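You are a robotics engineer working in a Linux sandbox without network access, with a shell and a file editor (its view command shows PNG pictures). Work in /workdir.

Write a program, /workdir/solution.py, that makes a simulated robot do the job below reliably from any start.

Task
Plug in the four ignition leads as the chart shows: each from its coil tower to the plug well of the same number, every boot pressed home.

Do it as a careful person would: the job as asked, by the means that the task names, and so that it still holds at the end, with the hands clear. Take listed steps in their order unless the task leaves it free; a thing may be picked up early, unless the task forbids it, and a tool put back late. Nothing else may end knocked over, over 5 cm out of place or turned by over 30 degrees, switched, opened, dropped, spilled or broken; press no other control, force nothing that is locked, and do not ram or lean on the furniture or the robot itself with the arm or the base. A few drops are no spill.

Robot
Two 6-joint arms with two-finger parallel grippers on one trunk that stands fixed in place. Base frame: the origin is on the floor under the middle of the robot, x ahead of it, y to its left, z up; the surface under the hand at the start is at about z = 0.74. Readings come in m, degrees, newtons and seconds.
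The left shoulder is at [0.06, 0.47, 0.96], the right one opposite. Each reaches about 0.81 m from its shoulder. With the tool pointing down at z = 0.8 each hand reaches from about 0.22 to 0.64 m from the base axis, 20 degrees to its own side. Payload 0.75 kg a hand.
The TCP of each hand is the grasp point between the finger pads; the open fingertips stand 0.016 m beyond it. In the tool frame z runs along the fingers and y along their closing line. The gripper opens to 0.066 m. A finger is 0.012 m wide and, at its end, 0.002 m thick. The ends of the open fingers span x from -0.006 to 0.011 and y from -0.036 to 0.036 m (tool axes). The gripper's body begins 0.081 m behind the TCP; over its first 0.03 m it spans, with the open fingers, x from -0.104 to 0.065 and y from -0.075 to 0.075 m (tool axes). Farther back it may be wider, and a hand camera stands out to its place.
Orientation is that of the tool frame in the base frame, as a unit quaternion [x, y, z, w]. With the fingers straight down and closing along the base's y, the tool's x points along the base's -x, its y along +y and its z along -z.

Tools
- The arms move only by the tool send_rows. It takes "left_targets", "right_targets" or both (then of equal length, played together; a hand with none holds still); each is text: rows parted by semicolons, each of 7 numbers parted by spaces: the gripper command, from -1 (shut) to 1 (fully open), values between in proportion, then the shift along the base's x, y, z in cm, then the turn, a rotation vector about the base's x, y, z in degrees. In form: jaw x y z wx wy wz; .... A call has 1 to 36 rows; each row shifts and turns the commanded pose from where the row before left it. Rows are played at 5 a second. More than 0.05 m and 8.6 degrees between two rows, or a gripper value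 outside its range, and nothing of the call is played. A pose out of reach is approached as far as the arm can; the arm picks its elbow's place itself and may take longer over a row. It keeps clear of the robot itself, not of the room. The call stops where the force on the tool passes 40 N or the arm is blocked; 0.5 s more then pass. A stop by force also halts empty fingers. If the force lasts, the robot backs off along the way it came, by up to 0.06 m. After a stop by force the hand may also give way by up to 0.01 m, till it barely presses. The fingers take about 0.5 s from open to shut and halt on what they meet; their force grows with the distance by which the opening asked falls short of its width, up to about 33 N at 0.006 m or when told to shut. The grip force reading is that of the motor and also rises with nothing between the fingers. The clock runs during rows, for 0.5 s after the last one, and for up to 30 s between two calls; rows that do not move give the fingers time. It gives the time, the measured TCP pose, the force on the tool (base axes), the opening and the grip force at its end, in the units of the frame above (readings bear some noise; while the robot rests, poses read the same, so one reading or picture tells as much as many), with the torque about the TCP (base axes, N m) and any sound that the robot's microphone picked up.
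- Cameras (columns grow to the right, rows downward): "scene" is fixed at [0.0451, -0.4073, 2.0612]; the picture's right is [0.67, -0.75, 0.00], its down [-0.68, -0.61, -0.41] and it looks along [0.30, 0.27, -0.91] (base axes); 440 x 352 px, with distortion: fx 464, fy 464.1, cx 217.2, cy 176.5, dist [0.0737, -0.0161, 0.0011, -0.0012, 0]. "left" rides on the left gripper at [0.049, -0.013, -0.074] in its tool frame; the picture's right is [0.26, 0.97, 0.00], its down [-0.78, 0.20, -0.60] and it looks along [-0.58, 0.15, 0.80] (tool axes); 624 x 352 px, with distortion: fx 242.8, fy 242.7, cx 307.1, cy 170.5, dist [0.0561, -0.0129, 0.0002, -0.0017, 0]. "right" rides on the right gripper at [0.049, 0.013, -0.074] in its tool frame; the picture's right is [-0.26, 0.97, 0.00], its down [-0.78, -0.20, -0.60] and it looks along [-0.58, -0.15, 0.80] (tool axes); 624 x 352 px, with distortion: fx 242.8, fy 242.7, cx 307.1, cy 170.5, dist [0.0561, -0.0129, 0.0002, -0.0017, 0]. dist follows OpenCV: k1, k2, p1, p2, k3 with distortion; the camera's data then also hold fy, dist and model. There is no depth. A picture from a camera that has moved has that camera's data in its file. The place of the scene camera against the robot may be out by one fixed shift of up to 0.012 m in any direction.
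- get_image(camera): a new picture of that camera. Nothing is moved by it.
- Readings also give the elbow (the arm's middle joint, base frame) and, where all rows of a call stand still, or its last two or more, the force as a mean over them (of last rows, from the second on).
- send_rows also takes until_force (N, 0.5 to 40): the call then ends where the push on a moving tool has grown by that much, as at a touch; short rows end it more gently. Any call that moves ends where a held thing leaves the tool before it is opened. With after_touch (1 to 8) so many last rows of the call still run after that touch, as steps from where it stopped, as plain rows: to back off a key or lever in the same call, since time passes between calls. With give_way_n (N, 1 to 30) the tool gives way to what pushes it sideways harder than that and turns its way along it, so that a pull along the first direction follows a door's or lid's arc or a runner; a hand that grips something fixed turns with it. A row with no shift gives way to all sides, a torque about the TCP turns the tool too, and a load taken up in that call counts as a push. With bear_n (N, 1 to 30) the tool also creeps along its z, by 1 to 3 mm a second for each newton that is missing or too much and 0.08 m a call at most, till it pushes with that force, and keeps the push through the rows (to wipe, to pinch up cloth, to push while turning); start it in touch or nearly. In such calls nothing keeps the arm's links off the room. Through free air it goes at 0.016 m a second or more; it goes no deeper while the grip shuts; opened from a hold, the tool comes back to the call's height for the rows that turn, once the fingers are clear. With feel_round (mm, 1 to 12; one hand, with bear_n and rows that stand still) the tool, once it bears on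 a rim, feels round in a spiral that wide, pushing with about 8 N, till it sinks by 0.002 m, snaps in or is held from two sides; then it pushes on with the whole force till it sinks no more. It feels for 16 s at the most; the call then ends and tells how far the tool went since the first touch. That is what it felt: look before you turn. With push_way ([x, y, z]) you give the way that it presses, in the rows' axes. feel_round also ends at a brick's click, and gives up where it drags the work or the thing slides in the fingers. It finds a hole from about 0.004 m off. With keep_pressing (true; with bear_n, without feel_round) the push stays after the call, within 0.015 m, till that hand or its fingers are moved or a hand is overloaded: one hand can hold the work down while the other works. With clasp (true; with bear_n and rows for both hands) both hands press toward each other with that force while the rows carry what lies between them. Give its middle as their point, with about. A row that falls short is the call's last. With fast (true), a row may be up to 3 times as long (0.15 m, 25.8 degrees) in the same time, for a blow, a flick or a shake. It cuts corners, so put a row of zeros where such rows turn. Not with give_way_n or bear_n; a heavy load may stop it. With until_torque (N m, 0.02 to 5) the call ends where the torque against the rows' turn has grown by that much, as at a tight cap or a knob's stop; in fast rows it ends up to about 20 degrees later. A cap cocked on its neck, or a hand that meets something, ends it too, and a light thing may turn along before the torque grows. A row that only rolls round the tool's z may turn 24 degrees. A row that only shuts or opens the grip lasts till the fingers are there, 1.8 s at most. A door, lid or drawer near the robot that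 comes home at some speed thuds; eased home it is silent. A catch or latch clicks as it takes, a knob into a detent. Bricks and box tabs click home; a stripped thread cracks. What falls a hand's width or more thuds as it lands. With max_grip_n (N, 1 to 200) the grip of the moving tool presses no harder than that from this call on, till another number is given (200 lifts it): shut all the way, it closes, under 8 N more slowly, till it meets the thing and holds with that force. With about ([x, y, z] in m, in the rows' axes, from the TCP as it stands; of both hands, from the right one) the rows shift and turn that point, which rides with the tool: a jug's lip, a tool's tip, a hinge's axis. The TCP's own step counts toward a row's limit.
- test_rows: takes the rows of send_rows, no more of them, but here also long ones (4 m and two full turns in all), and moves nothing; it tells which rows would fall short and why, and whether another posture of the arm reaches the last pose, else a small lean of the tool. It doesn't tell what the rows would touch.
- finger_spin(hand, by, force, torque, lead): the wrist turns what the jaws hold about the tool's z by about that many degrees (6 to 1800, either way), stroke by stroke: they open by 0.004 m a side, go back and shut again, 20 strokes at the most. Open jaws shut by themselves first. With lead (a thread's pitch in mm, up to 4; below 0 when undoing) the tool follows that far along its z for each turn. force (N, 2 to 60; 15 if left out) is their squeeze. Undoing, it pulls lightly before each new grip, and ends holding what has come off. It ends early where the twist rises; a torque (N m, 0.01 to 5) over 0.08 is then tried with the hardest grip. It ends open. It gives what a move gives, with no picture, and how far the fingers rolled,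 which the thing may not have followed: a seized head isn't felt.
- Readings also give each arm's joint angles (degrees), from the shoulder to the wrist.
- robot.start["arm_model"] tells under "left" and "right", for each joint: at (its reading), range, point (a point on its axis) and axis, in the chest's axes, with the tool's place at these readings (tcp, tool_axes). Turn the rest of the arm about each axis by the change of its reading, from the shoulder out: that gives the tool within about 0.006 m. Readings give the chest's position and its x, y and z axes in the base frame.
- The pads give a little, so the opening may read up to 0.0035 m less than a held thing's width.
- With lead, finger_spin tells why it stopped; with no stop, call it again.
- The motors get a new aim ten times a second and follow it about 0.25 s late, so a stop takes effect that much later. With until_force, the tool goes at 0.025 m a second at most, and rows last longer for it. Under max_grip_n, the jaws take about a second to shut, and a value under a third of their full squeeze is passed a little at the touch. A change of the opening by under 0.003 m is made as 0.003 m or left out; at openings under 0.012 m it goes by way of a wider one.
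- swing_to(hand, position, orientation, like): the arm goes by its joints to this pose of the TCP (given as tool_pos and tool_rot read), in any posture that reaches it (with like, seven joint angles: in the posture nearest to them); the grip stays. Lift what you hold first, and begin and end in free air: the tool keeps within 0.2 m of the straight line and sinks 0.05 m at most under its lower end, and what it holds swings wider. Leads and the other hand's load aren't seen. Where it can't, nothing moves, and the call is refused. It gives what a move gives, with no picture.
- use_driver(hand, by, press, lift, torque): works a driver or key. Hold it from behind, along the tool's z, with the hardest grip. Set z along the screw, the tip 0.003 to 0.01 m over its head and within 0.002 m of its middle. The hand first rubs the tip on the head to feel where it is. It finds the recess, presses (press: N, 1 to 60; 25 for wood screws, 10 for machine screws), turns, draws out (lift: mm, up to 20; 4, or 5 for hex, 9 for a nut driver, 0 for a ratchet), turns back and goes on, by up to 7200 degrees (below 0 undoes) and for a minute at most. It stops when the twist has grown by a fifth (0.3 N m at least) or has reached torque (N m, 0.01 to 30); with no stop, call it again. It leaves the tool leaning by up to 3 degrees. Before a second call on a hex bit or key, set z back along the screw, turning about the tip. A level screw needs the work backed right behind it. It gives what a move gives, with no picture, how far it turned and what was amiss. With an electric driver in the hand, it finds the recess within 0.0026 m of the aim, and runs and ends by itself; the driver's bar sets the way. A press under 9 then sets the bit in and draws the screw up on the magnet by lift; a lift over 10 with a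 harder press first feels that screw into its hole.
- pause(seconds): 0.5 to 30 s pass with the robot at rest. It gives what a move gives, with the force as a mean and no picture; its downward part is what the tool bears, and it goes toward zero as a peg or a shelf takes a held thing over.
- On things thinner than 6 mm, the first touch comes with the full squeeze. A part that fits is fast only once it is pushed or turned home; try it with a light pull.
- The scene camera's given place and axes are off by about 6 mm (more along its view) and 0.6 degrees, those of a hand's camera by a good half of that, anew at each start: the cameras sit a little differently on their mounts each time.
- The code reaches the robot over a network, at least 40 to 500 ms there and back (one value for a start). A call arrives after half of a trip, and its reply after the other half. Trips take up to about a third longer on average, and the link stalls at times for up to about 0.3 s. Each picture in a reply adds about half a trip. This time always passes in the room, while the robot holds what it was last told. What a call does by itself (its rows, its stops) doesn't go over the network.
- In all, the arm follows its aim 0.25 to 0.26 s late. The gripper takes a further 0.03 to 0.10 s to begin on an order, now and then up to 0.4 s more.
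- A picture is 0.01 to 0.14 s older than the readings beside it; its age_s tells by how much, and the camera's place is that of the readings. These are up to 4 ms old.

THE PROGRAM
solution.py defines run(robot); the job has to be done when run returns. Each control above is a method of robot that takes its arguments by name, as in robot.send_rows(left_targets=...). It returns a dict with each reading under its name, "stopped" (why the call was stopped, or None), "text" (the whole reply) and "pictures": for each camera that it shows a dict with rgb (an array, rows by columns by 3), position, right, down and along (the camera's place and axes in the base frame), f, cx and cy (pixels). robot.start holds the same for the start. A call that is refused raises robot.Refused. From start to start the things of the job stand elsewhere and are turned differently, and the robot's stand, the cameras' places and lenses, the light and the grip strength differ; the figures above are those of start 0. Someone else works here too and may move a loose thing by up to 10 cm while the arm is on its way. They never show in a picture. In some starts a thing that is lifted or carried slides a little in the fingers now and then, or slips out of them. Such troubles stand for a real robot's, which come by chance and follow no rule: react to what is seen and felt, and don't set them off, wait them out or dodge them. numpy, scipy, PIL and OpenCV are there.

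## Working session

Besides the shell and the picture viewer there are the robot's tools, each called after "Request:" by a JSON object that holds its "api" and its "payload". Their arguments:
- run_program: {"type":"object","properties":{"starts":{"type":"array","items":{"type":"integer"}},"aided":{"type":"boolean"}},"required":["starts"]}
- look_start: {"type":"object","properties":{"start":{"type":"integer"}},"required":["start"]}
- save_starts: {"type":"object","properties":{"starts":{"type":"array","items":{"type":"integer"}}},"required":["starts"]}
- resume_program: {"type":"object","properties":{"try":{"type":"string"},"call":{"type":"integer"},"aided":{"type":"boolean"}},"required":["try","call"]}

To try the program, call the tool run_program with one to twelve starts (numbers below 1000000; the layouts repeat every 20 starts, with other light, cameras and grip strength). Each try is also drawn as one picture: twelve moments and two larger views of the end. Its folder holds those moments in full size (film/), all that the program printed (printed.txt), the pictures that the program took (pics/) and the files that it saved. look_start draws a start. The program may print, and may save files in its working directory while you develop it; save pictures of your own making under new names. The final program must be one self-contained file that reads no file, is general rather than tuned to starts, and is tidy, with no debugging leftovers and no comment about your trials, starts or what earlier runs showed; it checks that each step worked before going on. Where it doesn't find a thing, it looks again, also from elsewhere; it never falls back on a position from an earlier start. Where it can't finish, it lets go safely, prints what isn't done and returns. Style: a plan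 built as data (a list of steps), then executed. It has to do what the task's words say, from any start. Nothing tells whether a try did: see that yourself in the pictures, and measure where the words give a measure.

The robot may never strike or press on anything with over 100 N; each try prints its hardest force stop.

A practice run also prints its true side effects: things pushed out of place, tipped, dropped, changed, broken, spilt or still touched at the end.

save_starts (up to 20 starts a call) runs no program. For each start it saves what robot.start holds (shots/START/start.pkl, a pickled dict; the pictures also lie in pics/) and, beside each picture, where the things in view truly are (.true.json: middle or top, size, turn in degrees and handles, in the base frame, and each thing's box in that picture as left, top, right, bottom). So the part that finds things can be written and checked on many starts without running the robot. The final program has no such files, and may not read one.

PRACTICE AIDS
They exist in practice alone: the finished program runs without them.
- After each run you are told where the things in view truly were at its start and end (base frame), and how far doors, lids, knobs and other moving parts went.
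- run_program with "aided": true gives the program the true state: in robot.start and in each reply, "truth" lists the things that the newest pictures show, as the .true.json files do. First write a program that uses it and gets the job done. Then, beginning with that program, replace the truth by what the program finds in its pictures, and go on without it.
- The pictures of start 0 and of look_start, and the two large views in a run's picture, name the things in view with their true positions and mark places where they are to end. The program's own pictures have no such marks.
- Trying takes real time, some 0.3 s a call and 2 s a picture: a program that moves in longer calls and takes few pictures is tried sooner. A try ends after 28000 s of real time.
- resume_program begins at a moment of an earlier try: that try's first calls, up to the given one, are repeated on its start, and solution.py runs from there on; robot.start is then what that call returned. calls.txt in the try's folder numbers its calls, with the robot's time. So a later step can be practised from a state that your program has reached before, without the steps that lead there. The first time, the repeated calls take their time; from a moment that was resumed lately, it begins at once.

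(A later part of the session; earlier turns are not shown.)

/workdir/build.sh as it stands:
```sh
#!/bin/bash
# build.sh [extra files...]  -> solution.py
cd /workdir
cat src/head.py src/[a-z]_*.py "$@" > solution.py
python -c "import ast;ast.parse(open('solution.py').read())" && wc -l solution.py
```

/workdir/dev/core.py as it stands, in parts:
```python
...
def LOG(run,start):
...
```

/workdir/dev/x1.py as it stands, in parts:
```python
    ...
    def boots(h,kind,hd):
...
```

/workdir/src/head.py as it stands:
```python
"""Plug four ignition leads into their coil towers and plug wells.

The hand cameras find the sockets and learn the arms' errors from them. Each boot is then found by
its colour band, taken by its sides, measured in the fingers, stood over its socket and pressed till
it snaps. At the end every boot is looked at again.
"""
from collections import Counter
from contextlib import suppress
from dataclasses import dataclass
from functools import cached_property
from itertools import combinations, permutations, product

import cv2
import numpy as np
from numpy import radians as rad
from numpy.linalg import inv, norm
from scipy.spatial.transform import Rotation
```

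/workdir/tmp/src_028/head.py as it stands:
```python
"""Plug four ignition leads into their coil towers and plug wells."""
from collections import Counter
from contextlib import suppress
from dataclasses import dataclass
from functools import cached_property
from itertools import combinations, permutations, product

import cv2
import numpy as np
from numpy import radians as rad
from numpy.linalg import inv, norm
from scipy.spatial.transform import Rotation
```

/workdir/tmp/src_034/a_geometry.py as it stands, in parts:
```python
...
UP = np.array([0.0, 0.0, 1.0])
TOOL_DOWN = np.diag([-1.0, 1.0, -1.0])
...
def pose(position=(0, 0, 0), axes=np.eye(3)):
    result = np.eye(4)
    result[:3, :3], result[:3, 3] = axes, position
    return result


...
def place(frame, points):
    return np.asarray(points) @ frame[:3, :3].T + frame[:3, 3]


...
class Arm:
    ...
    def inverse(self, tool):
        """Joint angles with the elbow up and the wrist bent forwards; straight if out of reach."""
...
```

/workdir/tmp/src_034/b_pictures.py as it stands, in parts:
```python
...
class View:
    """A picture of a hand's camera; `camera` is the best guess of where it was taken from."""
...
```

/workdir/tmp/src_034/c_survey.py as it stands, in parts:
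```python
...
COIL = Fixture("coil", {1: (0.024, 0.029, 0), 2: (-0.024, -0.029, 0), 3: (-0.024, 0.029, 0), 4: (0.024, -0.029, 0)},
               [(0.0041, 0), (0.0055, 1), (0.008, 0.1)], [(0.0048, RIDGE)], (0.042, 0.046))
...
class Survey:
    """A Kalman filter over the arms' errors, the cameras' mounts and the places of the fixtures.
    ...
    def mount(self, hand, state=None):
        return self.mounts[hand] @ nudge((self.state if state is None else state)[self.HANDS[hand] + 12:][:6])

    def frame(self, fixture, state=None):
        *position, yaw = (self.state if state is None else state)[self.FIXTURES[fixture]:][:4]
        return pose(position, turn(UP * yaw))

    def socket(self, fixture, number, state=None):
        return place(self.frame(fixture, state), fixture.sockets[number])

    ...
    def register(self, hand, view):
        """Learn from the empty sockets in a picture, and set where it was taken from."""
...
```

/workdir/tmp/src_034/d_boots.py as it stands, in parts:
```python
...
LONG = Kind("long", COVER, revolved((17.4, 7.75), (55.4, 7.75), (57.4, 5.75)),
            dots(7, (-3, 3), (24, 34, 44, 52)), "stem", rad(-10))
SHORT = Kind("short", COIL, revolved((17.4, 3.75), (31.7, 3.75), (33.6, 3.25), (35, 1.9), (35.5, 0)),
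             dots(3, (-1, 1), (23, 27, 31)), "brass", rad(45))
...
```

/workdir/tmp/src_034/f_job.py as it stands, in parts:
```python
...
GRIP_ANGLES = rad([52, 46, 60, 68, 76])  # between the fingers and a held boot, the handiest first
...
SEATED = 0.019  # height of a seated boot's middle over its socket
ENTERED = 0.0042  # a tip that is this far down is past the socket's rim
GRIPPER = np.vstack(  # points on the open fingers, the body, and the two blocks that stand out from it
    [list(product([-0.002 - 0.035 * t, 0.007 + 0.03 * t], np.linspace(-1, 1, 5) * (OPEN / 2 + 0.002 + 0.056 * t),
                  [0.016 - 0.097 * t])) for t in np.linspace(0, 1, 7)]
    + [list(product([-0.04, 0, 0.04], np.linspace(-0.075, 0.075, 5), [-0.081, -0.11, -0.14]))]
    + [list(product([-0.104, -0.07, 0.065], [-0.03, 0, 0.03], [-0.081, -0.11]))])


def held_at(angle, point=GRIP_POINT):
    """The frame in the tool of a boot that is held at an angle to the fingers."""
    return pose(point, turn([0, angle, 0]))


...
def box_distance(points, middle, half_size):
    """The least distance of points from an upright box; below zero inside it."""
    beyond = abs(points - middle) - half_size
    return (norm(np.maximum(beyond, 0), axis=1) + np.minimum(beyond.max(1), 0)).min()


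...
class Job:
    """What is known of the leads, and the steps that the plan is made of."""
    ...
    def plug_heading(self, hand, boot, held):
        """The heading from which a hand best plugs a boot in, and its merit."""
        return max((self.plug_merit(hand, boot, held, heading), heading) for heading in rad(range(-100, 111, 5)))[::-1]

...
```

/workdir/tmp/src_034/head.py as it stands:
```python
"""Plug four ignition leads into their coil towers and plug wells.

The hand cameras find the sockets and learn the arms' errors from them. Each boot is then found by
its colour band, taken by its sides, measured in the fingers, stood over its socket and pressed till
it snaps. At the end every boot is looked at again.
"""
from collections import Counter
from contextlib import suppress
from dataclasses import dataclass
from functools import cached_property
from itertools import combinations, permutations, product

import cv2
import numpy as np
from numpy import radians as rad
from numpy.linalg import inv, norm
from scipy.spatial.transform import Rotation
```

View /workdir/tmp/p.png

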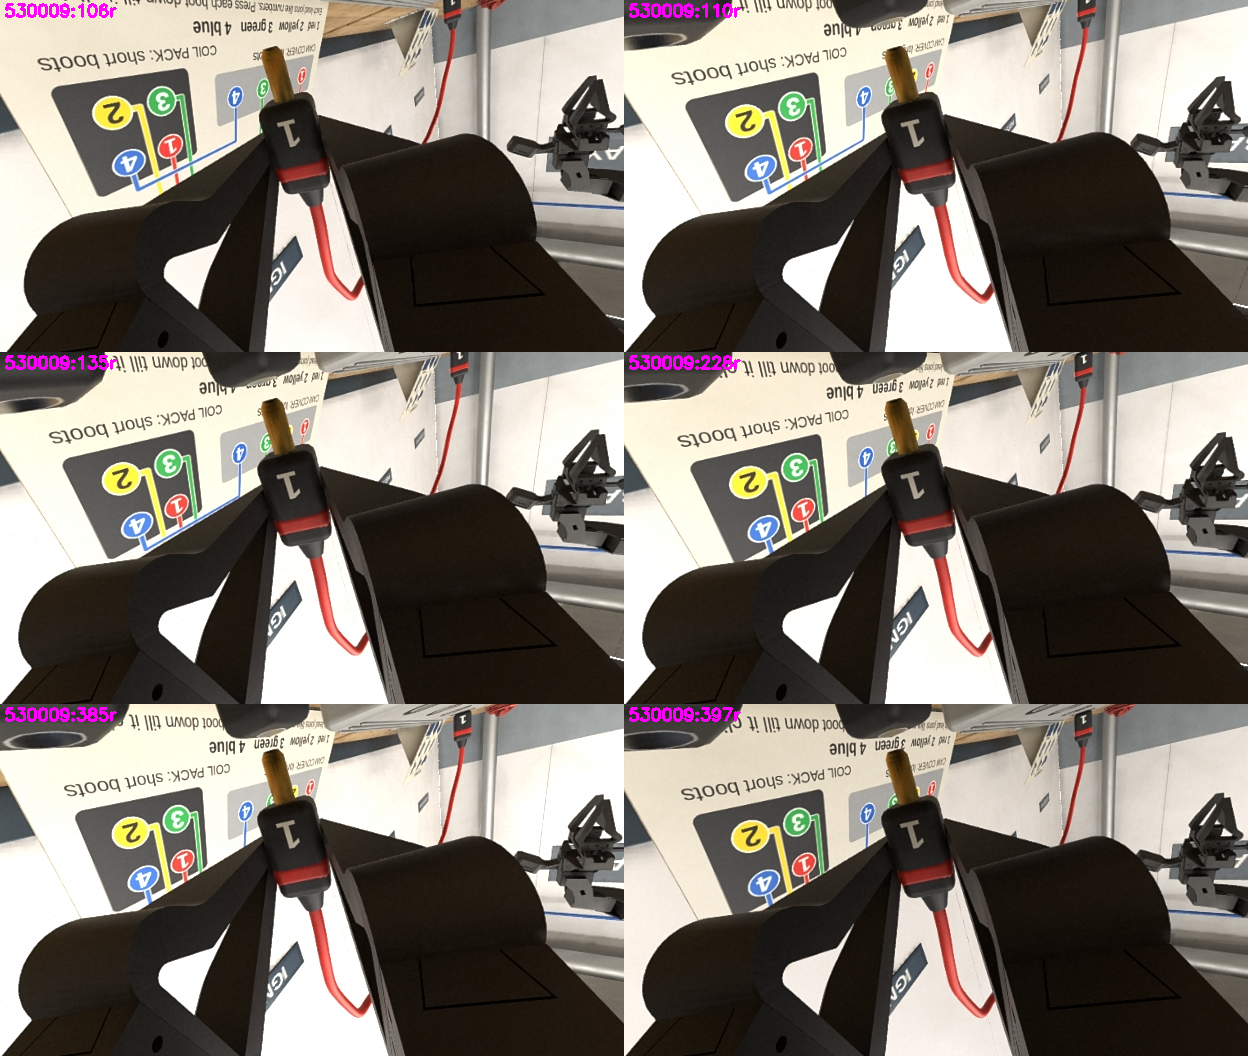

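```bash
cd /workdir && cat dev/core.py | head -60; cat src/c_survey.py | sed -n 1,110p
```

```text
from geo import *
import time
for f in ['head.py']+sorted(x for x in os.listdir('/workdir/src') if x[1]=='_' and x.endswith('.py')):
    exec(compile(open('/workdir/src/'+f).read(),f,'exec'))
def draw_rings(sv,v,seen=(),k=1):
    im=np.clip(v.rgb*np.where(v.free>0,1,.6)[...,None]+np.where(v.free>0,0,1)[...,None]*[40,0,0],0,255).astype(np.uint8)
    if k>1: im=up(im,k)
    for f in (COVER,COIL):
        for n in f.sockets:
            for u in v.project(sv.socket(f,n)+circle(12)*f.edges[-1][0]):
                if abs(u).max()<2000: cv2.circle(im,tuple(np.round(((u+.5)*k-.5)*16).astype(int).tolist()),12,(0,255,0) if (f,n) in seen else (255,0,255),-1,cv2.LINE_AA,4)
    return im
def LOG(run,start):
    d=f'/workdir/runs/{run:03d}_start{start}';log=pickle.load(open(d+'/log.pkl','rb'))
    class Pic(dict):
        def __missing__(s,k):
            if k=='rgb': return cv2.imread(s['file'])[:,:,::-1].copy()
            raise KeyError(k)
    files=[(f,json.load(open(f))) for f in sorted(glob.glob(d+'/pics/*.json')) if 'true' not in f];at={}
    for kind,k,r in log:
        if r:
            for c,p in r['pictures'].items():
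                i=next((i for i,(f,j) in enumerate(files) if i>at.get(c,-1) and f.endswith(c+'.json') and np.allclose(j['position'],p['position'],atol=1e-6) and j.get('age_s')==p.get('age_s')),None)
                if i is not None: at[c]=i
                r['pictures'][c]=Pic(p,file=files[i][0][:-4]+'png' if i is not None else None)
    return log
def replay(run,start,sv=None):
    """yields (hand, view, tag, truth, survey)"""
    log=LOG(run,start);sv=Survey(log[0][2]);last=log[0][2]
    for i,(kind,k,r) in enumerate(log):
        if kind=='get_image':
            h=k['camera'];v=View(r['pictures'][h],last[h+'_gripper_width']);v.rings=sv.register(h,v);v.n=r['n'];v.last=last
            tag=log[i+1][1]['tag'] if i+1<len(log) and log[i+1][0]=='tag' else ''
            yield h,v,tag,r.get('truth'),sv
        elif kind=='send_rows': last=r
NUM={'red':1,'yellow':2,'green':3,'blue':4}
def true_frame(T,c,kind):
    T={t['name']:t for t in T} if isinstance(T,list) else T
    if f'{c} {kind.name} boot' not in T or f'{c} ignition lead' not in T: return None
    m=np.array(T[f'{c} {kind.name} boot']['centre']);e=np.array(T[f'{c} ignition lead']['corners'][0 if kind is LONG else 1]);a=unit(m-e)
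    return frame_along(m-a*(kind.tip[2]-.029)/2,a,UP if abs(a[2])<.9 else np.array([1.,0,0]))
def draw_fit(v,k=3,w=130,h=200):
    g,cov,px,off,ok,shown=fit_boot.last;c=np.clip(px,[0,0],[623,351]);c=(c.min(0)+c.max(0))/2
    x=int(np.clip(c[0]-w/2,0,624-w));y=int(np.clip(c[1]-h/2,0,352-h));im=up(v.rgb[y:y+h,x:x+w].astype(np.uint8),k)
    for u,o,s in zip(px,ok,shown):
        cv2.circle(im,tuple(np.round(((u-[x,y]+.5)*k-.5)*16).astype(int).tolist()),14,(0,255,255) if o else (255,0,255) if s else (90,90,90),-1,cv2.LINE_AA,4)
    return im


# ---------------------------------------------------------------- sockets and calibration


@dataclass(eq=False)
class Fixture:
    """A block with four numbered sockets, each of which shows as a ring on its top."""

    name: str
    sockets: dict  # number: place on the top
    shades: list  # (radius, brightness up to that radius) of a socket from above
    edges: list  # (radius, kernel of the brightness outwards)
    half_size: tuple


# The wells and the towers are numbered as the chart shows them.
COVER = Fixture("cover", {n: (0, (2.5 - n) * 0.088, 0) for n in (1, 2, 3, 4)},
                [(0.0083, 0), (0.0114, 1), (0.0158, 0), (0.021, 1)],
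                [(0.01145, -STEP), (0.01586, STEP)], (0.052, 0.19))
COIL = Fixture("coil", {1: (0.024, 0.029, 0), 2: (-0.024, -0.029, 0), 3: (-0.024, 0.029, 0), 4: (0.024, -0.029, 0)},
               [(0.0041, 0), (0.0055, 1), (0.008, 0.1)], [(0.0048, RIDGE)], (0.042, 0.046))
COVER_HEIGHT = 0.06


class Survey:
    """A Kalman filter over the arms' errors, the cameras' mounts and the places of the fixtures.

    For each hand it holds six lasting joint errors, six that change as the arm moves, and the
    error of the camera's mount; for each fixture its place and its turn about the vertical.
    """

    HANDS = {"left": 0, "right": 18}
    FIXTURES = {COVER: 36, COIL: 40}
    PLAY = rad([0.05, 0.07, 0.08, 0.2, 0.2, 0.2])

    def __init__(self, start):
        chest = pose(start["chest position"], np.transpose(start["chest axes"]))
        self.arms = {name: Arm(start["arm_model"][name], chest) for name in self.HANDS}
        self.mounts = {name: inv(arm.first_pose) @ View(start["pictures"][name], 0).read
                       for name, arm in self.arms.items()}
        hand = np.r_[rad([1, 1, 1.5, 3, 3, 3]), self.PLAY, 0.0025, 0.0025, 0.004, rad([0.35] * 3)]
        cover, coil = [0.05, 0.12, 0.004, 0.03], [0.012, 0.012, 0.002, 0.03]
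        spread = np.diag(np.r_[hand, hand, cover, coil])
        spread[40:43, 36:39] = spread[36:39, 36:39]
        self.covariance = spread @ spread.T
        self.state = np.r_[np.zeros(36), 0.55, 0.08, 0.8, 0, 0.55, -0.225, 0.804, 0]  # only where the search begins
        self.last_joints = {name: np.zeros(6) for name in self.HANDS}
        self.finger_fits = {name: 0 for name in self.HANDS}
        self.found, self.filled = set(), set()

    def joint_errors(self, hand, state=None):
        return (self.state if state is None else state)[self.HANDS[hand]:][:12].reshape(2, 6).sum(0)

    def tool(self, hand, joints, state=None):
        return self.arms[hand].forward(joints + self.joint_errors(hand, state))

    def mount(self, hand, state=None):
        return self.mounts[hand] @ nudge((self.state if state is None else state)[self.HANDS[hand] + 12:][:6])

    def frame(self, fixture, state=None):
        *position, yaw = (self.state if state is None else state)[self.FIXTURES[fixture]:][:4]
        return pose(position, turn(UP * yaw))

    def socket(self, fixture, number, state=None):
        return place(self.frame(fixture, state), fixture.sockets[number])

    @property
    def table(self):
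        return self.frame(COVER)[2, 3] - COVER_HEIGHT

    def register(self, hand, view):
        """Learn from the empty sockets in a picture, and set where it was taken from."""
        joints = self.arms[hand].inverse(view.read @ inv(self.mounts[hand]))
        self.forget_play(hand, joints)

        def camera(state):
            return self.tool(hand, joints, state) @ self.mount(hand, state)

        if view.opening > 0.03 and self.finger_fits[hand] < 3:
            self.fit_fingers(hand, view)
        view.camera = camera(self.state)
        view.hide_fingers(self.tool(hand, joints))
        rings = self.trusted(hand, self.match_rings(view, camera))
        while rings:
            state, covariance, sharp = self.fit_rings(view, camera, rings)
            if len(sharp) == len(rings):
                self.state, self.covariance = state, covariance
                self.found |= {hand} | {fixture for fixture, _ in rings}
                break
            rings = self.trusted(hand, sharp)
        view.tool, view.camera, view.rings = self.tool(hand, joints), camera(self.state), list(rings)

    def trusted(self, hand, rings):
        """A fixture is first known by all its rings, and a hand's errors by three."""
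        whole = {f for f in self.FIXTURES if all((f, n) in rings for n in f.sockets)}
        rings = {key: pixel for key, pixel in rings.items() if key[0] in whole | self.found}
        return rings if hand in self.found or len(rings) >= 3 else {}

    def fit_fingers(self, hand, view):
        """Learn where the camera sits from the outline of the open fingers."""
        lines = [(np.linspace(*edge[::side], 8) + [0, view.opening / 2, 0]) * [1, side, 1]
                 for side in (1, -1) for edge in FINGER_EDGES]
        guess, information = self.state, inv(self.covariance)
        for reach, noise in ((18, 4), (12, 2.5), (6, 1.5), (4, 1.5)):
            pixels = view.project(lines, self.mount(hand, guess))
            normals = np.repeat(unit(pixels[:, -1] - pixels[:, 0])[:, ::-1] * [-1, 1], 8, 0)
            pixels = pixels.reshape(-1, 2)
            offsets, strengths = best_match(view.profiles(view.grey, pixels, normals, reach), STEP)
```

```bash
cd /workdir && for r in 20 21 22 23 24 25 26 27 28 30 31 32 33 34 35; do python dev/brief.py $r -a 2>/dev/null | grep -E "^==|[LR](76|68)" | awk '/^==/{h=$2;next}{print h, $0}' | cut -c1-220; done | head -70; cat shots/9/pics/000_scene.true.json 2>/dev/null | head -c 2500
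```

```text
020_start10  41 3L f1.0 q0.94 L68(m0.6) q0.93 q0.93 w13 hd-30 P13(40mm 28N!) g-0.9
020_start10 171 1S f0.7 q0.92 R76(m0.3) q0.90 q0.91 w13 hd90(m0.5) P11(18mm 21N!) g-1.7
020_start11 143 1L f0.7 q0.86/dip9 L76r-30(m-0.3) q0.90 q0.91 w18 hd-10 P13(39mm 23N!) g-0.2
020_start11 188 1S f0.9 q0.77/dip34 R76r15(m0.4) UNSEEN **@192 the short boot 1 (red) is not where it was** NOT
020_start11 196 1S f0.8 q0.74/dip34 R76r30(m0.4) UNSEEN **@200 the short boot 1 (red) is not where it was** NOT
020_start11 204 1S f0.9 q0.74/dip34 R76r30(m0.4) UNSEEN **@208 the short boot 1 (red) is not where it was** NOT
020_start11 212 1S f0.9 q0.70/dip34 R76r15(m0.4) UNSEEN **@216 the short boot 1 (red) is not where it was** NOT
020_start11 220 1S f0.9 q0.73/dip34 R76r15(m0.4) UNSEEN **@224 the short boot 1 (red) is not where it was** NOT
020_start11 228 1S f0.8 q0.73/dip34 R76r15(m0.4) UNSEEN **@232 the short boot 1 (red) is not where it was** NOT
020_start17 154 3L f0.8 q0.94 L68(m0.6) q0.93 q0.93 w14 hd-10 P17(38mm 20N!) g-0.9
021_start8  41 1L f0.8 q0.90 L68 q0.90 q0.89 w13 hd0 P13(39mm 32N!) g-0.1
021_start9  86 1S f0.6 q0.90 R76 q0.91 q0.92 w13 hd5 P5(4mm 16N) P10(19mm 22N!) g-1.7
021_start11  90 3S f0.7 q0.92 R68 q0.94 q0.93/rest-1.5 w13 hd50 P4(4mm 16N) P5(4mm 16N) P5(2mm 16N) P5(3mm 16N) P14(13mm 37N) SHOVE! g-0.9
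021_start11 180 1L f0.7 q0.80 L76r-15(m-0.7) q0.74 q0.72 w13 miss[-1  1 -3] hd-10 P12(38mm 14N!) g0.4
021_start11 223 1S f0.9 q0.63/dip37/rest-2.0 R76r15(m0.4) q0.63/dip40 q0.65/dip41 w13 hd100 P11(18mm 17N!) g-1.2
021_start13 172 3L f1.0 q0.94 L68 q0.93 q0.93 w13 hd-20 P14(39mm 24N!) g-0.9
021_start13 218 3S f0.9 q0.87/dip31 R68 q0.88/dip31 q0.88/dip31 w13 hd50 P10(18mm 20N!) g-1.0
022_start34  41 1L f0.9 q0.93 L68 q0.92 q0.91 w14 hd-5 P13(39mm 14N!) g-0.8
022_start35 138 3L f1.0 q0.93 R68 q0.93 q0.92 w13 hd-10 P14(40mm 18N!) g-0.9
022_start36 126 3L f1.0 q0.93 L68 q0.92/rest2.4 q0.93/rest2.7 w14 hd-10 P13(44mm 24N!) g-0.8
022_start39 134 3L f1.0 q0.90 R68(m0.5) q0.85/rest-2.6 q0.87/rest-3.3 w13 hd-10 P14(39mm 15N!) g-0.8
023_start1040  41 1L f0.7 q0.91 L76 q0.91 q0.91 w13 hd-10 P12(39mm 17N!) g-0.8
023_start1040 146 3L f1.0 q0.90 L68(m0.5) q0.91 q0.90 w13 hd-30 P15(39mm 27N!) g-1.0
023_start2141 135 3L f1.0 q0.89 L68(m0.5) q0.89 q0.89 w14 hd-30 P6(2mm 17N) P18(39mm 27N!) g-0.8
023_start2141 203 3S f0.9 q0.75/dip30 R76 q0.71/dip32 q0.72/dip30 w13 hd55 P9(18mm 16N!) g-1.1
023_start4383  87 1S f0.7 q0.83 R76 q0.76 q0.80 w13 hd5 P12(17mm 22N!) g-0.4
023_start6525 125 3L f1.0 q0.81 L68 q0.58 q0.76 w14 miss[-1  1 -3] hd-10 P14(41mm 30N!) g-0.8
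023_start8767 127 3L f1.0 q0.92 L68 q0.93 q0.93 w13 hd-10 P17(38mm 26N!) g-0.8
024_start0  41 1L f0.8 q0.95 L68 q0.92 q0.93 w13 DROP0.17 **@61 dropped on purpose** NOT
024_start0 111 1S f0.7 q0.89 R76 q0.91 q0.92 w13 hd60 P5(3mm 18N) P11(5mm 35N) SHOVE g9.8 NOT
024_start0 191 3L f1.0 q0.94 L68(m0.5) q0.92 q0.92 w13 DROP0.54 **@216 dropped on purpose** NOT
024_start0 1008 2S f0.5 q0.89/dip38 R68r-15 q0.74/dip38 q0.73/dip38 w13 hd45 P12(15mm 28N!) g0.1
024_start3 238 3S f0.5 q0.83/dip31 R68 q0.81/dip30 q0.85/dip30 w13 hd65 P8(18mm 16N!) g-0.9
024_start6  65 1L f0.7 q0.92/rest-1.7 L68 q0.92 q0.93 w14 hd10 P13(40mm 14N!) g-1.6
024_start6 424 2S f0.3 q0.93/dip-13 R68r15 q0.89/dip-13 q0.91/dip-13 w14 hd65 P8(18mm 14N!) g-1.3
024_start14  41 1L f0.9 q0.94 L68 q0.93 q0.93 w13 DROP0.17 **@61 dropped on purpose** NOT
024_start14 190 3L f0.0 f0.6 q0.93/rest60.5 L76(m-0.0) q0.90/rest61.7 q0.86/rest61.7 w13 hd-15 P15(39mm 19N!) g-0.8
024_start14 698 4S f0.1 f0.1 f0.0 f0.0 f0.0 f0.0 f0.0 f0.0 f0.0 f0.0 f0.0 f0.0 f0.2 q0.45/dip27 R76(m-0.5) UNSEEN **@728 the short boot 4 (blue) is not where it was** NOT
024_start15 175 3L f1.0 q0.90 R68 q0.89 q0.87 w13 DROP0.54 **@200 dropped on purpose** NOT
024_start18 426 2S f0.1 f0.0 f0.0 f0.4 q0.89 R76r15(m-0.1) q0.87 q0.89 w13 hd55 P8(17mm 16N!) g-0.7
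025_start0  41 1L f0.9 q0.94 L68 q0.92 q0.93 w13 miss[1 0 3] DROP0.13 **@62 dropped on purpose** NOT
025_start0 110 1S f0.6 q0.90 R68 q0.91 q0.92 w13 miss[-2  0 -6] H[ 1  0 12] DROP0.70 **@130 dropped on purpose** NOT
025_start0 134 1S f0.6 q0.81/rest8.8 R76r15(m-0.9) q0.73/rest8.4 q0.63/rest7.8 w13 hd45 P9(17mm 17N!) g-1.2
025_start0 175 3L f1.0 q0.93 L68(m0.5) q0.92 q0.92 w13 hd-30 P5(3mm 16N) P20(18mm 34N) SHOVE g18.4 NOT
025_start2 203 3L f0.9 q0.86/rest61.6 R68(m-0.6) q0.89/rest60.5 q0.44 **@209 the long boot 3 (green) is not where it was** NOT
025_start2 212 3L f0.0 f0.8 q0.86/rest61.4 R76(m-0.6) **@217 the right arm fell short: out of reach** NOT
025_start2 686 3L NOGAP NOGAP NOGAP NOGAP f0.0 f0.0 f0.4 f0.0 f0.0 f0.0 f0.0 f0.0 f0.0 f0.0 f0.0 f0.0 f0.0 f0.0 f0.9 q0.93/rest61.7 L68(m-0.6) UNSEEN **@733 the long boot 3 (green) is not where it was** NOT
025_start2 738 3L f0.8 q0.94/rest61.2 L76(m-0.6) q0.82/rest53.5 q0.91/rest54.9 **@749 the left arm fell short: stopped in row 8 (left hand): the arm was blo** NOT
025_start2 946 3L f0.7 q0.92/rest61.0 R68(m-0.8) q0.94/rest62.2 q0.44/dip14/rest30.5 **@952 the long boot 3 (green) is not where it was** NOT
025_start2 956 3L f0.7 q0.92/rest61.1 L68(m-0.8) UNSEEN **@961 the long boot 3 (green) is not where it was** NOT
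025_start4 112 1S f0.5 q0.88/rest8.0 R68r15 q0.84/rest5.8 q0.81/rest6.2 w13 hd40 P11(17mm 21N!) g-1.4
025_start7 153 3L f1.0 q0.94 L68 q0.94 q0.94 w13 hd-10 P12(42mm 14N!) g-1.2
025_start9  91 1S f0.6 q0.90 R76 q0.92 q0.92 w13 hd60 P12(7mm 39N) SHOVE g8.7 NOT
025_start9 229 3S f0.5 q0.91/dip26 R68 q0.90/dip26 q0.92/dip26 w13 hd60 P9(18mm 19N!) g-0.7
025_start9 454 2S f0.0 f0.8 q0.91/dip35 R68r-15(m0.6) q0.93/dip36 q0.93/dip36 w13 hd60 P10(18mm 19N!) g-0.9
025_start12 257 4L f0.2 q0.87/dip30 L68r-30(m0.5) q0.86/dip30 q0.86/dip29 w13 hd-30 P14(39mm 26N!) g-0.5
025_start14  41 1L f0.9 q0.94 L68 q0.93 q0.93 w13 DROP0.47 **@61 dropped on purpose** NOT
025_start14 337 3L f0.4 q0.96/rest61.0 R68(m-0.5) UNSEEN **@342 the long boot 3 (green) is not where it was** NOT
025_start14 363 3L f0.3 f0.2 f0.0 f0.0 f0.0 f0.0 f0.0 f0.0 f0.0 f0.0 f0.0 f0.0 f0.0 f0.0 f0.6 q0.95/rest61.0 L68(m-0.6) **@401 the left arm fell short: out of reach** NOT
025_start14 649 3L NOGAP NOGAP NOGAP NOGAP f0.4 f0.1 f0.0 f0.0 f0.0 f0.0 f0.0 f0.0 f0.0 f0.0 f0.0 f0.0 f0.0 f0.0 f0.0 f0.9 f0.5 f0.1 f0.5 f0.9 f0.0 f0.6 f0.0 f0.0 f0.0 f0.1 f0.0 f0.0 f0.0 f0.0 f0.0 f0.0 f0.0 f0.0 f0.0 f0
025_start19 155 3L f0.9 q0.94 R68(m0.5) **@159 the right arm fell short: out of reach** NOT
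025_start19 164 3L f1.0 q0.93 L76(m0.3) q0.91 q0.91 w13 DROP0.87 **@184 dropped on purpose** NOT
025_start19 262 3L f0.5 f0.3 f0.5 f0.0 f0.0 f0.0 f0.0 f0.0 f0.0 f0.0 f0.0 f0.0 f0.0 f0.0 f0.9 f0.1 f0.7 f0.2 q0.89/rest60.2 R76(m-0.6) q0.64/rest50.2 UNSEEN **@311 the long boot 3 (green) is not where it was** NOT
025_start19 315 3S f0.5 q0.86/dip30 R68 q0.84/dip32 q0.85/dip31 w13 hd55 P14(16mm 33N!) g0.2
025_start19 602 2L f0.8 q0.87/rest61.4 R68(m-0.7) q0.41/dip14/rest52.2 **@607 the long boot 2 (yellow) is not where it was** NOT
025_start19 612 2L f0.9 q0.85/rest61.5 L68(m-0.7) q0.78/rest60.4 q0.75/rest59.8 w0 miss[ 153 -196    4] **@635 the fingers missed the long boot 2 (yellow)** NOT
025_start19 641 2L f0.9 q0.86/rest61.6 R76(m-0.8) UNSEEN **@646 the long boot 2 (yellow) is not where it was** NOT
025_start19 651 2L f0.9 q0.85/rest61.3 L76(m-0.7) q0.83/rest60.9 q0.83/rest61.1 **@661 the left arm fell short: stopped in row 2 (left hand): the force on th** NOT
025_start19 854 2L f0.9 q0.87/rest61.7 L68(m-0.8) **@857 the left arm fell short: out of reach** NOT
026_start110  41 3L f1.0 q0.94 L68(m0.6) q0.92 q0.93 w13 hd-30 P9(40mm 16N!) g-0.9
{"time_s": 0.0, "things": [{"name": "red ignition lead", "centre": [0.413, -0.008, 0.744], "corners": [[0.412, 0.292, 0.75], [0.415, -0.308, 0.75], [0.415, -0.308, 0.75], [0.412, 0.292, 0.75]], "top_z": 0.75, "box": [211, 145, 298, 256]}, {"name": "red long boot", "centre": [0.412, 0.333, 0.75], "size": [0.021, 0.021, 0.086], "yaw": -91.0, "tilt": 90, "foot_top_z": [0.74, 0.761], "box": [203, 135, 213, 146]}, {"name": "red short boot", "centre": [0.415, -0.338, 0.75], "size": [0.021, 0.021, 0.063], "yaw": 91.0, "tilt": 90, "foot_top_z": [0.74, 0.761], "box": [296, 255, 315, 279]}, {"name": "yellow ignition lead", "centre": [0.273, -0.091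, 0.744], "corners": [[0.27, 0.189, 0.751], [0.277, -0.371, 0.75], [0.277, -0.371, 0.75], [0.27, 0.189, 0.751]], "top_z": 0.751, "box": [177, 163, 249, 295]}, {"name": "yellow long boot", "centre": [0.269, 0.23, 0.75], "size": [0.021, 0.021, 0.086], "yaw": -85.0, "tilt": 90, "foot_top_z": [0.74, 0.761], "box": [170, 151, 181, 165]}, {"name": "yellow short boot", "centre": [0.277, -0.401, 0.75], "size": [0.021, 0.021, 0.063], "yaw": -136.0, "tilt": 90, "foot_top_z": [0.74, 0.761], "box": [246, 294, 265, 325]}, {"name": "green ignition lead", "centre": [0.377, 0.1, 0.745], "corners": [[0.372, 0.3, 0.75], [0.382, -0.1, 0.75], [0.382, -0.1, 0.75], [0.372, 0.3, 0.75]], "top_z": 0.75, "box": [199, 145, 245, 206]}, {"name": "green long boot", "centre": [0.372, 0.341, 0.75], "size": [0.021, 0.021, 0.086], "yaw": -89.0, "tilt": 90, "foot_top_z": [0.74, 0.761], "box": [192, 135, 202, 147]}, {"name": "green short boot", "centre": [0.383, -0.129, 0.75], "size": [0.021, 0.021, 0.063], "yaw": -99.0, "tilt": 90, "foot_top_z": [0.74, 0.761], "box": [243, 204, 257, 221]}, {"name": "blue ignition lead", "centre": [0.316, 0.032, 0.745], "corners": [[0.31, 0.217, 0.75], [0.321, -0.153, 0.75], [0.321, -0.153, 0.75], [0.31, 0.217, 0.75]], "top_z": 0.75, "box": [188, 158, 231, 222]}, {"name": "blue long boot", "centre": [0.309, 0.258, 0.75], "size": [0.021, 0.021, 0.086], "yaw": -91.0, "tilt": 90, "foot_top_z": [0.74, 0.761], "box": [180, 146, 190, 160]}, {"name": "blue short boot", "centre": [0.322, -0.182, 0.75], "size": [0.021, 0.021, 0.063], "yaw": 86.0, "tilt": 90, "foot_top_z": [0.74, 0.761], "box": [228, 221, 242, 239]}]}
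```

```bash
cd /workdir/dev && cat > camroom.py <<'EOF'
from core import *
import sys
def case(run,start,calls):
    log=LOG(run,start);sv=Survey(log[0][2]);last=log[0][2]
    for kind,k,r in log:
        if kind=='get_image':
            h=k['camera'];v=View(r['pictures'][h],last[h+'_gripper_width']);sv.register(h,v)
        elif kind=='send_rows':
            last=r
            if r['n'] in calls:
                arm=sv.arms['right'];j=arm.inverse(pose(r['right_tool_pos'],Rotation.from_quat(r['right_tool_rot']).as_matrix()))
                tool=sv.tool('right',j);cam=tool@sv.mount('right')
                t2=sv.socket(COIL,2)
                house=place(cam,list(product([-.021,0,.021],[-.021,0,.021],[0,-.023])))
                low=house[house[:,2].argmin()]
                g=place(tool,GRIPPER)
                print(run,start,r['n'],'cam-t2',np.round(1e3*(cam[:3,3]-t2),1),'lowest housing - t2',np.round(1e3*(low-t2),1),'gripper box',round(1e3*box_distance(g,sv.frame(COIL)[:3,3]-UP*.1,[*COIL.half_size,.1]),1),'F',r['right_contact_force'], 'T',r['right_ft_torque'], 'lean',round(np.degrees(np.arccos(-tool[2,2])),1))
        if r and r.get('n',0)>max(calls): break
case(35,530009,[124,149,193,235,257,299,392,405,449,484])
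EOF
python camroom.py; grep -n "mount\|FINGER_EDGES\|def hide_fingers" -A0 ../src/b_pictures.py; grep -n "heading" ../src/d_boots.py
```

```text
35 530009 124 cam-t2 [ -9.5 -15.    5.3] lowest housing - t2 [ -4.7 -31.  -28.3] gripper box 9.7 F [-0.1, -11.7, 22.7] T [-1.92, 1.38, 0.51] lean 81.5
35 530009 149 cam-t2 [ -9.9 -14.    6.2] lowest housing - t2 [ -5.2 -30.6 -27.2] gripper box 10.2 F [0.1, -9.3, 15.1] T [-1.42, 0.87, 0.49] lean 80.4
35 530009 193 cam-t2 [ -8.5 -13.2   6.8] lowest housing - t2 [ -3.8 -29.1 -26.9] gripper box 8.8 F [-7.4, -15.6, 34.2] T [-2.68, 1.93, 0.47] lean 81.5
35 530009 235 cam-t2 [-11.  -13.1   7.8] lowest housing - t2 [ -7.1 -30.4 -25.4] gripper box 11.8 F [0.8, -0.2, 16.7] T [-0.54, 0.43, 0.35] lean 78.3
35 530009 257 cam-t2 [ -6.1 -12.2   9.2] lowest housing - t2 [ -2.5 -29.4 -24. ] gripper box 7.0 F [-0.8, -2.3, 15.7] T [0.08, -0.07, 0.1] lean 78.0
35 530009 299 cam-t2 [ -9.3 -12.6   8.8] lowest housing - t2 [ -7.2 -29.7 -24.6] gripper box 11.0 F [-0.6, -2.2, 16.3] T [-0.82, 0.53, -0.13] lean 76.7
35 530009 392 cam-t2 [-11.6 -13.7   6.8] lowest housing - t2 [ -7.6 -31.8 -25.8] gripper box 12.3 F [-2.6, 0.0, 20.0] T [-1.22, 0.97, 0.31] lean 77.1
35 530009 405 cam-t2 [-11.5 -13.9   6.4] lowest housing - t2 [ -7.9 -31.9 -26.4] gripper box 12.4 F [-1.5, -0.8, 19.0] T [-1.37, 1.19, 0.56] lean 76.7
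35 530009 449 cam-t2 [-10.6 -15.8   3.7] lowest housing - t2 [ -8.7 -34.  -29.1] gripper box 12.3 F [2.4, -1.0, 39.7] T [-1.65, 1.45, 1.2] lean 74.9
35 530009 484 cam-t2 [-17.4 -12.   30. ] lowest housing - t2 [ -5.3 -23.8   5.6] gripper box 8.0 F [1.1, 1.2, 34.8] T [0.24, -0.15, -0.34] lean 52.8
6:FINGER_EDGES = np.array([[[14.4, 15.2, -14.3], [8.7, 3.6, 13.4]], [[4.5, 0, 16.3], [0, 0, 16.3]],
--
55:    def hide_fingers(self, tool):
38:    heading: float  # of the tool that plugs it in, where nothing speaks against it
100:    rays, headings, best = view.rays(middles), circle(60), (None, 0.0)
104:        axes = headings * np.cos(dip) - UP * np.sin(dip)
```

```bash
cd /workdir/dev && sed -n 25,60p ../src/d_boots.py && cat > headtab.py <<'EOF'
from core import *
import core,sys
log=LOG(35,530009)
class R: start=log[0][2]
def table(extra,cx):
    job=Job(R());job.survey.state[36:44]=[cx,.08,.8,0,cx,-.226,.802,0]
    base=core.GRIPPER.copy()
    if extra is not None: core.GRIPPER=np.vstack([base,extra])
    out={}
    for n in (1,3,4,2):
        for kind in (LONG,SHORT):
            b=job.boots[n,kind]
            for a in GRIP_ANGLES:
                best=max((job.plug_heading(h,b,held_at(a))[::-1]+(h.name,)) for h in job.hands.values())
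                out[n,kind.name,round(np.degrees(a))]=f'{best[2][0]}{np.degrees(best[1]):.0f}:{best[0]:.2f}'
            b.entered=True;b.frame=pose(job.socket(b)+UP*SEATED,TOOL_DOWN)
    core.GRIPPER=base
    return out
ex=np.array(list(product([0.065],[-0.03,0,0.03],[-0.06])))
for cx in (.52,.58):
    A,B=table(None,cx),table(ex,cx)
    for n in (1,3,4,2):
        for k in ('long','short'):
            print(cx,n,k.ljust(5),' | '.join((A[n,k,a] if A[n,k,a]==B[n,k,a] else A[n,k,a]+'>'+B[n,k,a]).ljust(20) for a in (46,52,60,68,76)))
EOF
python headtab.py
```

```text
CONE = revolved((-17.4, 6.65), (-27.6, 4.05))
BAND_EDGES = (-0.0101, -0.0047)


@dataclass(eq=False)
class Kind:
    """What sets a long boot apart from a short one."""

    name: str
    fixture: Fixture
    nose: np.ndarray  # points on the part that goes into the socket
    nose_dots: np.ndarray
    nose_colour: str
    heading: float  # of the tool that plugs it in, where nothing speaks against it

    @property
    def tip(self):
        return UP * self.nose[:, 2].max()

    def height(self, frame):
        """How far a boot's middle is over its lowest point."""
        return -(np.vstack([BODY, self.nose]) @ frame[2, :3]).min()


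LONG = Kind("long", COVER, revolved((17.4, 7.75), (55.4, 7.75), (57.4, 5.75)),
            dots(7, (-3, 3), (24, 34, 44, 52)), "stem", rad(-10))
SHORT = Kind("short", COIL, revolved((17.4, 3.75), (31.7, 3.75), (33.6, 3.25), (35, 1.9), (35.5, 0)),
             dots(3, (-1, 1), (23, 27, 31)), "brass", rad(45))


@dataclass(eq=False)
class Boot:
    number: int
    colour: str
    kind: Kind
    partner: "Boot" = None  # at the lead's other end
0.52 1 long  l-5:0.99             | l-10:1.00            | l-10:1.00            | l-5:0.99             | l5:0.97             
0.52 1 short r55:0.98             | r50:0.99             | r45:1.00>r15:0.95    | r50:0.99>r10:0.94    | r60:0.97>r0:0.92    
0.52 3 long  l-10:1.00            | l-10:1.00            | l-10:1.00            | l-10:1.00            | l-10:1.00           
0.52 3 short r55:0.98             | r55:0.98             | r50:0.99             | r60:0.97             | r65:0.97            
0.52 4 long  r-10:1.00            | r-10:1.00            | r-10:1.00            | r-5:0.99             | r0:0.98             
0.52 4 short r50:0.99             | r45:1.00             | r45:1.00             | r50:0.99             | r55:0.98            
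0.52 2 long  l-10:1.00            | l-10:1.00            | l-10:1.00            | l-10:1.00            | l-10:1.00           
0.52 2 short r50:0.99             | r45:1.00             | r50:0.99             | r55:0.98             | r65:0.97            
0.58 1 long  l0:0.98              | l-5:0.99             | l-10:1.00            | l-10:1.00            | l0:0.98             
0.58 1 short r50:0.99             | r50:0.99             | r45:1.00>r80:0.94    | r45:1.00>r10:0.94    | r60:0.97>r5:0.93    
0.58 3 long  l-10:1.00            | l-10:1.00            | l-10:1.00            | l-15:0.99            | l-20:0.97           
0.58 3 short r55:0.98             | r50:0.99             | r45:1.00             | r50:0.99             | r55:0.98            
0.58 4 long  r5:0.97              | r5:0.97              | r5:0.97              | r10:0.97             | r15:0.96            
0.58 4 short r45:1.00             | r45:1.00             | r45:1.00             | r45:1.00             | r45:1.00            
0.58 2 long  l-10:1.00            | l-10:1.00            | l-10:1.00            | l-10:1.00            | l-10:1.00           
0.58 2 short r50:0.99             | r45:1.00             | r45:1.00             | r45:1.00             | r55:0.98            
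```

```bash
cd /workdir && python - <<'EOF'
p='src/f_job.py';s=open(p).read()
a='''GRIPPER = np.vstack(  # points on the open fingers, the body, and the two blocks that stand out from it
'''
b='''GRIPPER = np.vstack(  # points on the open fingers, the body, the two blocks that stand out from it, and the camera
'''
assert a in s; s=s.replace(a,b)
a='''    + [list(product([-0.104, -0.07, 0.065], [-0.03, 0, 0.03], [-0.081, -0.11]))])
'''
b='''    + [list(product([-0.104, -0.07, 0.065], [-0.03, 0, 0.03], [-0.081, -0.11]))]
    + [list(product([0.065], [-0.03, 0, 0.03], [-0.06]))])
'''
assert a in s; s=s.replace(a,b)
open(p,'w').write(s)
EOF
cd dev && cat > headtab2.py <<'EOF'
from core import *
import core,sys
log=LOG(35,530009)
class R: start=log[0][2]
full=core.GRIPPER.copy()
for cx in (.52,.58):
  for plugged in [(),(2,),(3,),(4,),(2,3),(2,4)]:
    row=[]
    for a in GRIP_ANGLES[[1,0,2,3,4]]:
        res=[]
        for G in (full[:-3],full):
            core.GRIPPER=G
            job=Job(R());job.survey.state[36:44]=[cx,.08,.8,0,cx,-.226,.802,0]
            for n in plugged:
                for kind in (LONG,SHORT):
                    b=job.boots[n,kind];b.entered=True;b.frame=pose(job.socket(b)+UP*SEATED,TOOL_DOWN)
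            b=job.boots[1,SHORT]
            best=max((job.plug_heading(h,b,held_at(a))[::-1]+(h.name,)) for h in job.hands.values())
            res.append(f'{best[2][0]}{np.degrees(best[1]):.0f}:{best[0]:.2f}')
        row.append((res[0] if res[0]==res[1] else '>'.join(res)).ljust(22))
    print(cx,str(plugged).ljust(7),' | '.join(row))
EOF
python headtab2.py
```

```text
0.52 ()      r55:0.98               | r50:0.99               | r45:1.00>r15:0.95      | r50:0.99>r10:0.94      | r60:0.97>r0:0.92      
0.52 (2,)    r-15:0.90              | r-25:0.88              | r-25:0.88              | r-20:0.89              | r-20:0.89             
0.52 (3,)    r110:0.58              | r110:0.74              | r105:0.73              | r100:0.71              | r95:0.68              
0.52 (4,)    r-15:0.90              | r-10:0.90              | r-10:0.90              | r-5:0.91               | r0:0.92               
0.52 (2, 3)  r110:0.35              | r110:0.51              | r110:0.55              | r110:0.28              | r85:0.13              
0.52 (2, 4)  r-15:0.90              | r-25:0.88              | r-25:0.88              | r-20:0.89              | r-20:0.89             
0.58 ()      r50:0.99               | r50:0.99               | r45:1.00>r80:0.94      | r45:1.00>r10:0.94      | r60:0.97>r5:0.93      
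0.58 (2,)    r-15:0.90              | r-25:0.88              | r-25:0.88              | r-20:0.89              | r-20:0.89             
0.58 (3,)    r100:0.04              | r100:0.28              | r95:0.31               | r90:0.34               | r85:0.34              
0.58 (4,)    r-15:0.90              | r-10:0.90              | r-10:0.90              | r-5:0.91               | r0:0.92               
0.58 (2, 3)  r105:-0.02             | r15:-0.03              | r15:-0.03              | r85:0.07               | r85:0.13              
0.58 (2, 4)  r-15:0.90              | r-25:0.88              | r-25:0.88              | r-20:0.89              | r-20:0.89             
```

```bash
cd /workdir && ./build.sh dev/rec.py
```

```text
1437 solution.py
```

Request:
{"api": "run_program", "payload": {"starts": [530009,37669,249,363]}}

```text
start 530009: the program ran to its end; ended at 560 s after 437 calls; force stops 0; side effects: none; picture: runs/036_start530009/film.png
truly, at the start (base frame, m): red ignition lead middle [0.413, -0.008, 0.744]; red long boot middle [0.412, 0.333, 0.75], turned -91.0 degrees; red short boot middle [0.415, -0.338, 0.75], turned 91.0 degrees; yellow ignition lead middle [0.273, -0.091, 0.744]; yellow long boot middle [0.269, 0.23, 0.75], turned -85.0 degrees; yellow short boot middle [0.277, -0.401, 0.75], turned -136.0 degrees; green ignition lead middle [0.377, 0.1, 0.745]; green long boot middle [0.372, 0.341, 0.75], turned -89.0 degrees; green short boot middle [0.383, -0.129, 0.75], turned -99.0 degrees; blue ignition lead middle [0.316, 0.032, 0.745]; blue long boot middle [0.309, 0.258, 0.75], turned -91.0 degrees; blue short boot middle [0.322, -0.182, 0.75], turned 86.0 degrees
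truly, at the end (base frame, m): red ignition lead middle [0.548, 0.022, 0.955]; red long boot middle [0.515, 0.235, 0.805], turned -10.0 degrees; red short boot middle [0.539, -0.175, 0.821], turned 90.0 degrees; yellow ignition lead middle [0.513, -0.05, 0.952]; yellow long boot middle [0.515, 0.147, 0.805], turned -9.0 degrees; yellow short boot middle [0.491, -0.233, 0.821], turned 140.0 degrees; green ignition lead middle [0.519, -0.057, 0.931]; green long boot middle [0.515, 0.059, 0.805], turned -9.0 degrees; green short boot middle [0.491, -0.175, 0.821], turned -125.0 degrees; blue ignition lead middle [0.527, -0.129, 0.927]; blue long boot middle [0.515, -0.029, 0.805], turned -19.0 degrees; blue short boot middle [0.539, -0.233, 0.821], turned -135.0 degrees

start 37669: the program ran to its end; ended at 611 s after 417 calls; force stops 0; side effects: none; picture: runs/036_start37669/film.png
truly, at the start (base frame, m): red ignition lead middle [0.413, -0.008, 0.744]; red long boot middle [0.412, 0.333, 0.75], turned -91.0 degrees; red short boot middle [0.415, -0.338, 0.75], turned 91.0 degrees; yellow ignition lead middle [0.273, -0.091, 0.744]; yellow long boot middle [0.269, 0.23, 0.75], turned -85.0 degrees; yellow short boot middle [0.277, -0.401, 0.75], turned -136.0 degrees; green ignition lead middle [0.377, 0.1, 0.745]; green long boot middle [0.372, 0.341, 0.75], turned -89.0 degrees; green short boot middle [0.383, -0.129, 0.75], turned -99.0 degrees; blue ignition lead middle [0.316, 0.032, 0.745]; blue long boot middle [0.309, 0.258, 0.75], turned -91.0 degrees; blue short boot middle [0.322, -0.182, 0.75], turned 86.0 degrees
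truly, at the end (base frame, m): red ignition lead middle [0.545, 0.022, 0.955]; red long boot middle [0.515, 0.235, 0.805], turned -9.0 degrees; red short boot middle [0.539, -0.175, 0.821], turned 90.0 degrees; yellow ignition lead middle [0.514, -0.051, 0.952]; yellow long boot middle [0.515, 0.147, 0.806], turned -9.0 degrees; yellow short boot middle [0.491, -0.233, 0.821], turned 140.0 degrees; green ignition lead middle [0.519, -0.057, 0.93]; green long boot middle [0.515, 0.059, 0.805], turned -9.0 degrees; green short boot middle [0.491, -0.175, 0.821], turned -125.0 degrees; blue ignition lead middle [0.528, -0.132, 0.927]; blue long boot middle [0.515, -0.029, 0.805], turned -19.0 degrees; blue short boot middle [0.539, -0.233, 0.821], turned 141.0 degrees

start 249: the program ran to its end; ended at 542 s after 409 calls; force stops 1, the hardest at 43 N; side effects: none; picture: runs/036_start249/film.png
truly, at the start (base frame, m): red ignition lead middle [0.413, -0.008, 0.744]; red long boot middle [0.412, 0.333, 0.75], turned -91.0 degrees; red short boot middle [0.415, -0.338, 0.75], turned 91.0 degrees; yellow ignition lead middle [0.273, -0.091, 0.744]; yellow long boot middle [0.269, 0.23, 0.75], turned -85.0 degrees; yellow short boot middle [0.277, -0.401, 0.75], turned -136.0 degrees; green ignition lead middle [0.377, 0.1, 0.745]; green long boot middle [0.372, 0.341, 0.75], turned -89.0 degrees; green short boot middle [0.383, -0.129, 0.75], turned -99.0 degrees; blue ignition lead middle [0.316, 0.032, 0.745]; blue long boot middle [0.309, 0.258, 0.75], turned -91.0 degrees; blue short boot middle [0.322, -0.182, 0.75], turned 86.0 degrees
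truly, at the end (base frame, m): red ignition lead middle [0.545, 0.022, 0.956]; red long boot middle [0.515, 0.235, 0.806], turned -9.0 degrees; red short boot middle [0.539, -0.175, 0.821], turned 95.0 degrees; yellow ignition lead middle [0.514, -0.05, 0.951]; yellow long boot middle [0.515, 0.147, 0.805], turned -9.0 degrees; yellow short boot middle [0.491, -0.233, 0.821], turned 140.0 degrees; green ignition lead middle [0.519, -0.058, 0.93]; green long boot middle [0.515, 0.059, 0.805], turned -9.0 degrees; green short boot middle [0.491, -0.175, 0.821], turned -126.0 degrees; blue ignition lead middle [0.527, -0.129, 0.928]; blue long boot middle [0.515, -0.029, 0.805], turned -19.0 degrees; blue short boot middle [0.539, -0.233, 0.821], turned -129.0 degrees

start 363: the program ran to its end; ended at 729 s after 490 calls; force stops 2, the hardest at 42 N; side effects: none; picture: runs/036_start363/film.png
truly, at the start (base frame, m): red ignition lead middle [0.415, 0.048, 0.744]; red long boot middle [0.403, 0.389, 0.75], turned -89.0 degrees; red short boot middle [0.425, -0.281, 0.75], turned 93.0 degrees; yellow ignition lead middle [0.277, -0.088, 0.744]; yellow long boot middle [0.266, 0.233, 0.75], turned -87.0 degrees; yellow short boot middle [0.306, -0.396, 0.75], turned 126.0 degrees; green ignition lead middle [0.38, -0.041, 0.745]; green long boot middle [0.379, 0.2, 0.75], turned -91.0 degrees; green short boot middle [0.381, -0.27, 0.75], turned -100.0 degrees; blue ignition lead middle [0.31, -0.014, 0.745]; blue long boot middle [0.314, 0.212, 0.75], turned -93.0 degrees; blue short boot middle [0.301, -0.229, 0.75], turned 78.0 degrees
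truly, at the end (base frame, m): red ignition lead middle [0.541, 0.024, 0.956]; red long boot middle [0.515, 0.235, 0.805], turned -5.0 degrees; red short boot middle [0.539, -0.175, 0.821], turned 99.0 degrees; yellow ignition lead middle [0.513, -0.05, 0.952]; yellow long boot middle [0.515, 0.147, 0.805], turned -11.0 degrees; yellow short boot middle [0.491, -0.233, 0.821], turned 135.0 degrees; green ignition lead middle [0.517, -0.062, 0.93]; green long boot middle [0.515, 0.059, 0.806], turned -10.0 degrees; green short boot middle [0.491, -0.175, 0.821], turned 145.0 degrees; blue ignition lead middle [0.526, -0.132, 0.927]; blue long boot middle [0.515, -0.029, 0.805], turned -16.0 degrees; blue short boot middle [0.539, -0.233, 0.821], turned 139.0 degrees
Trouble: the short boot 1 (red) is not held as it should be.
```

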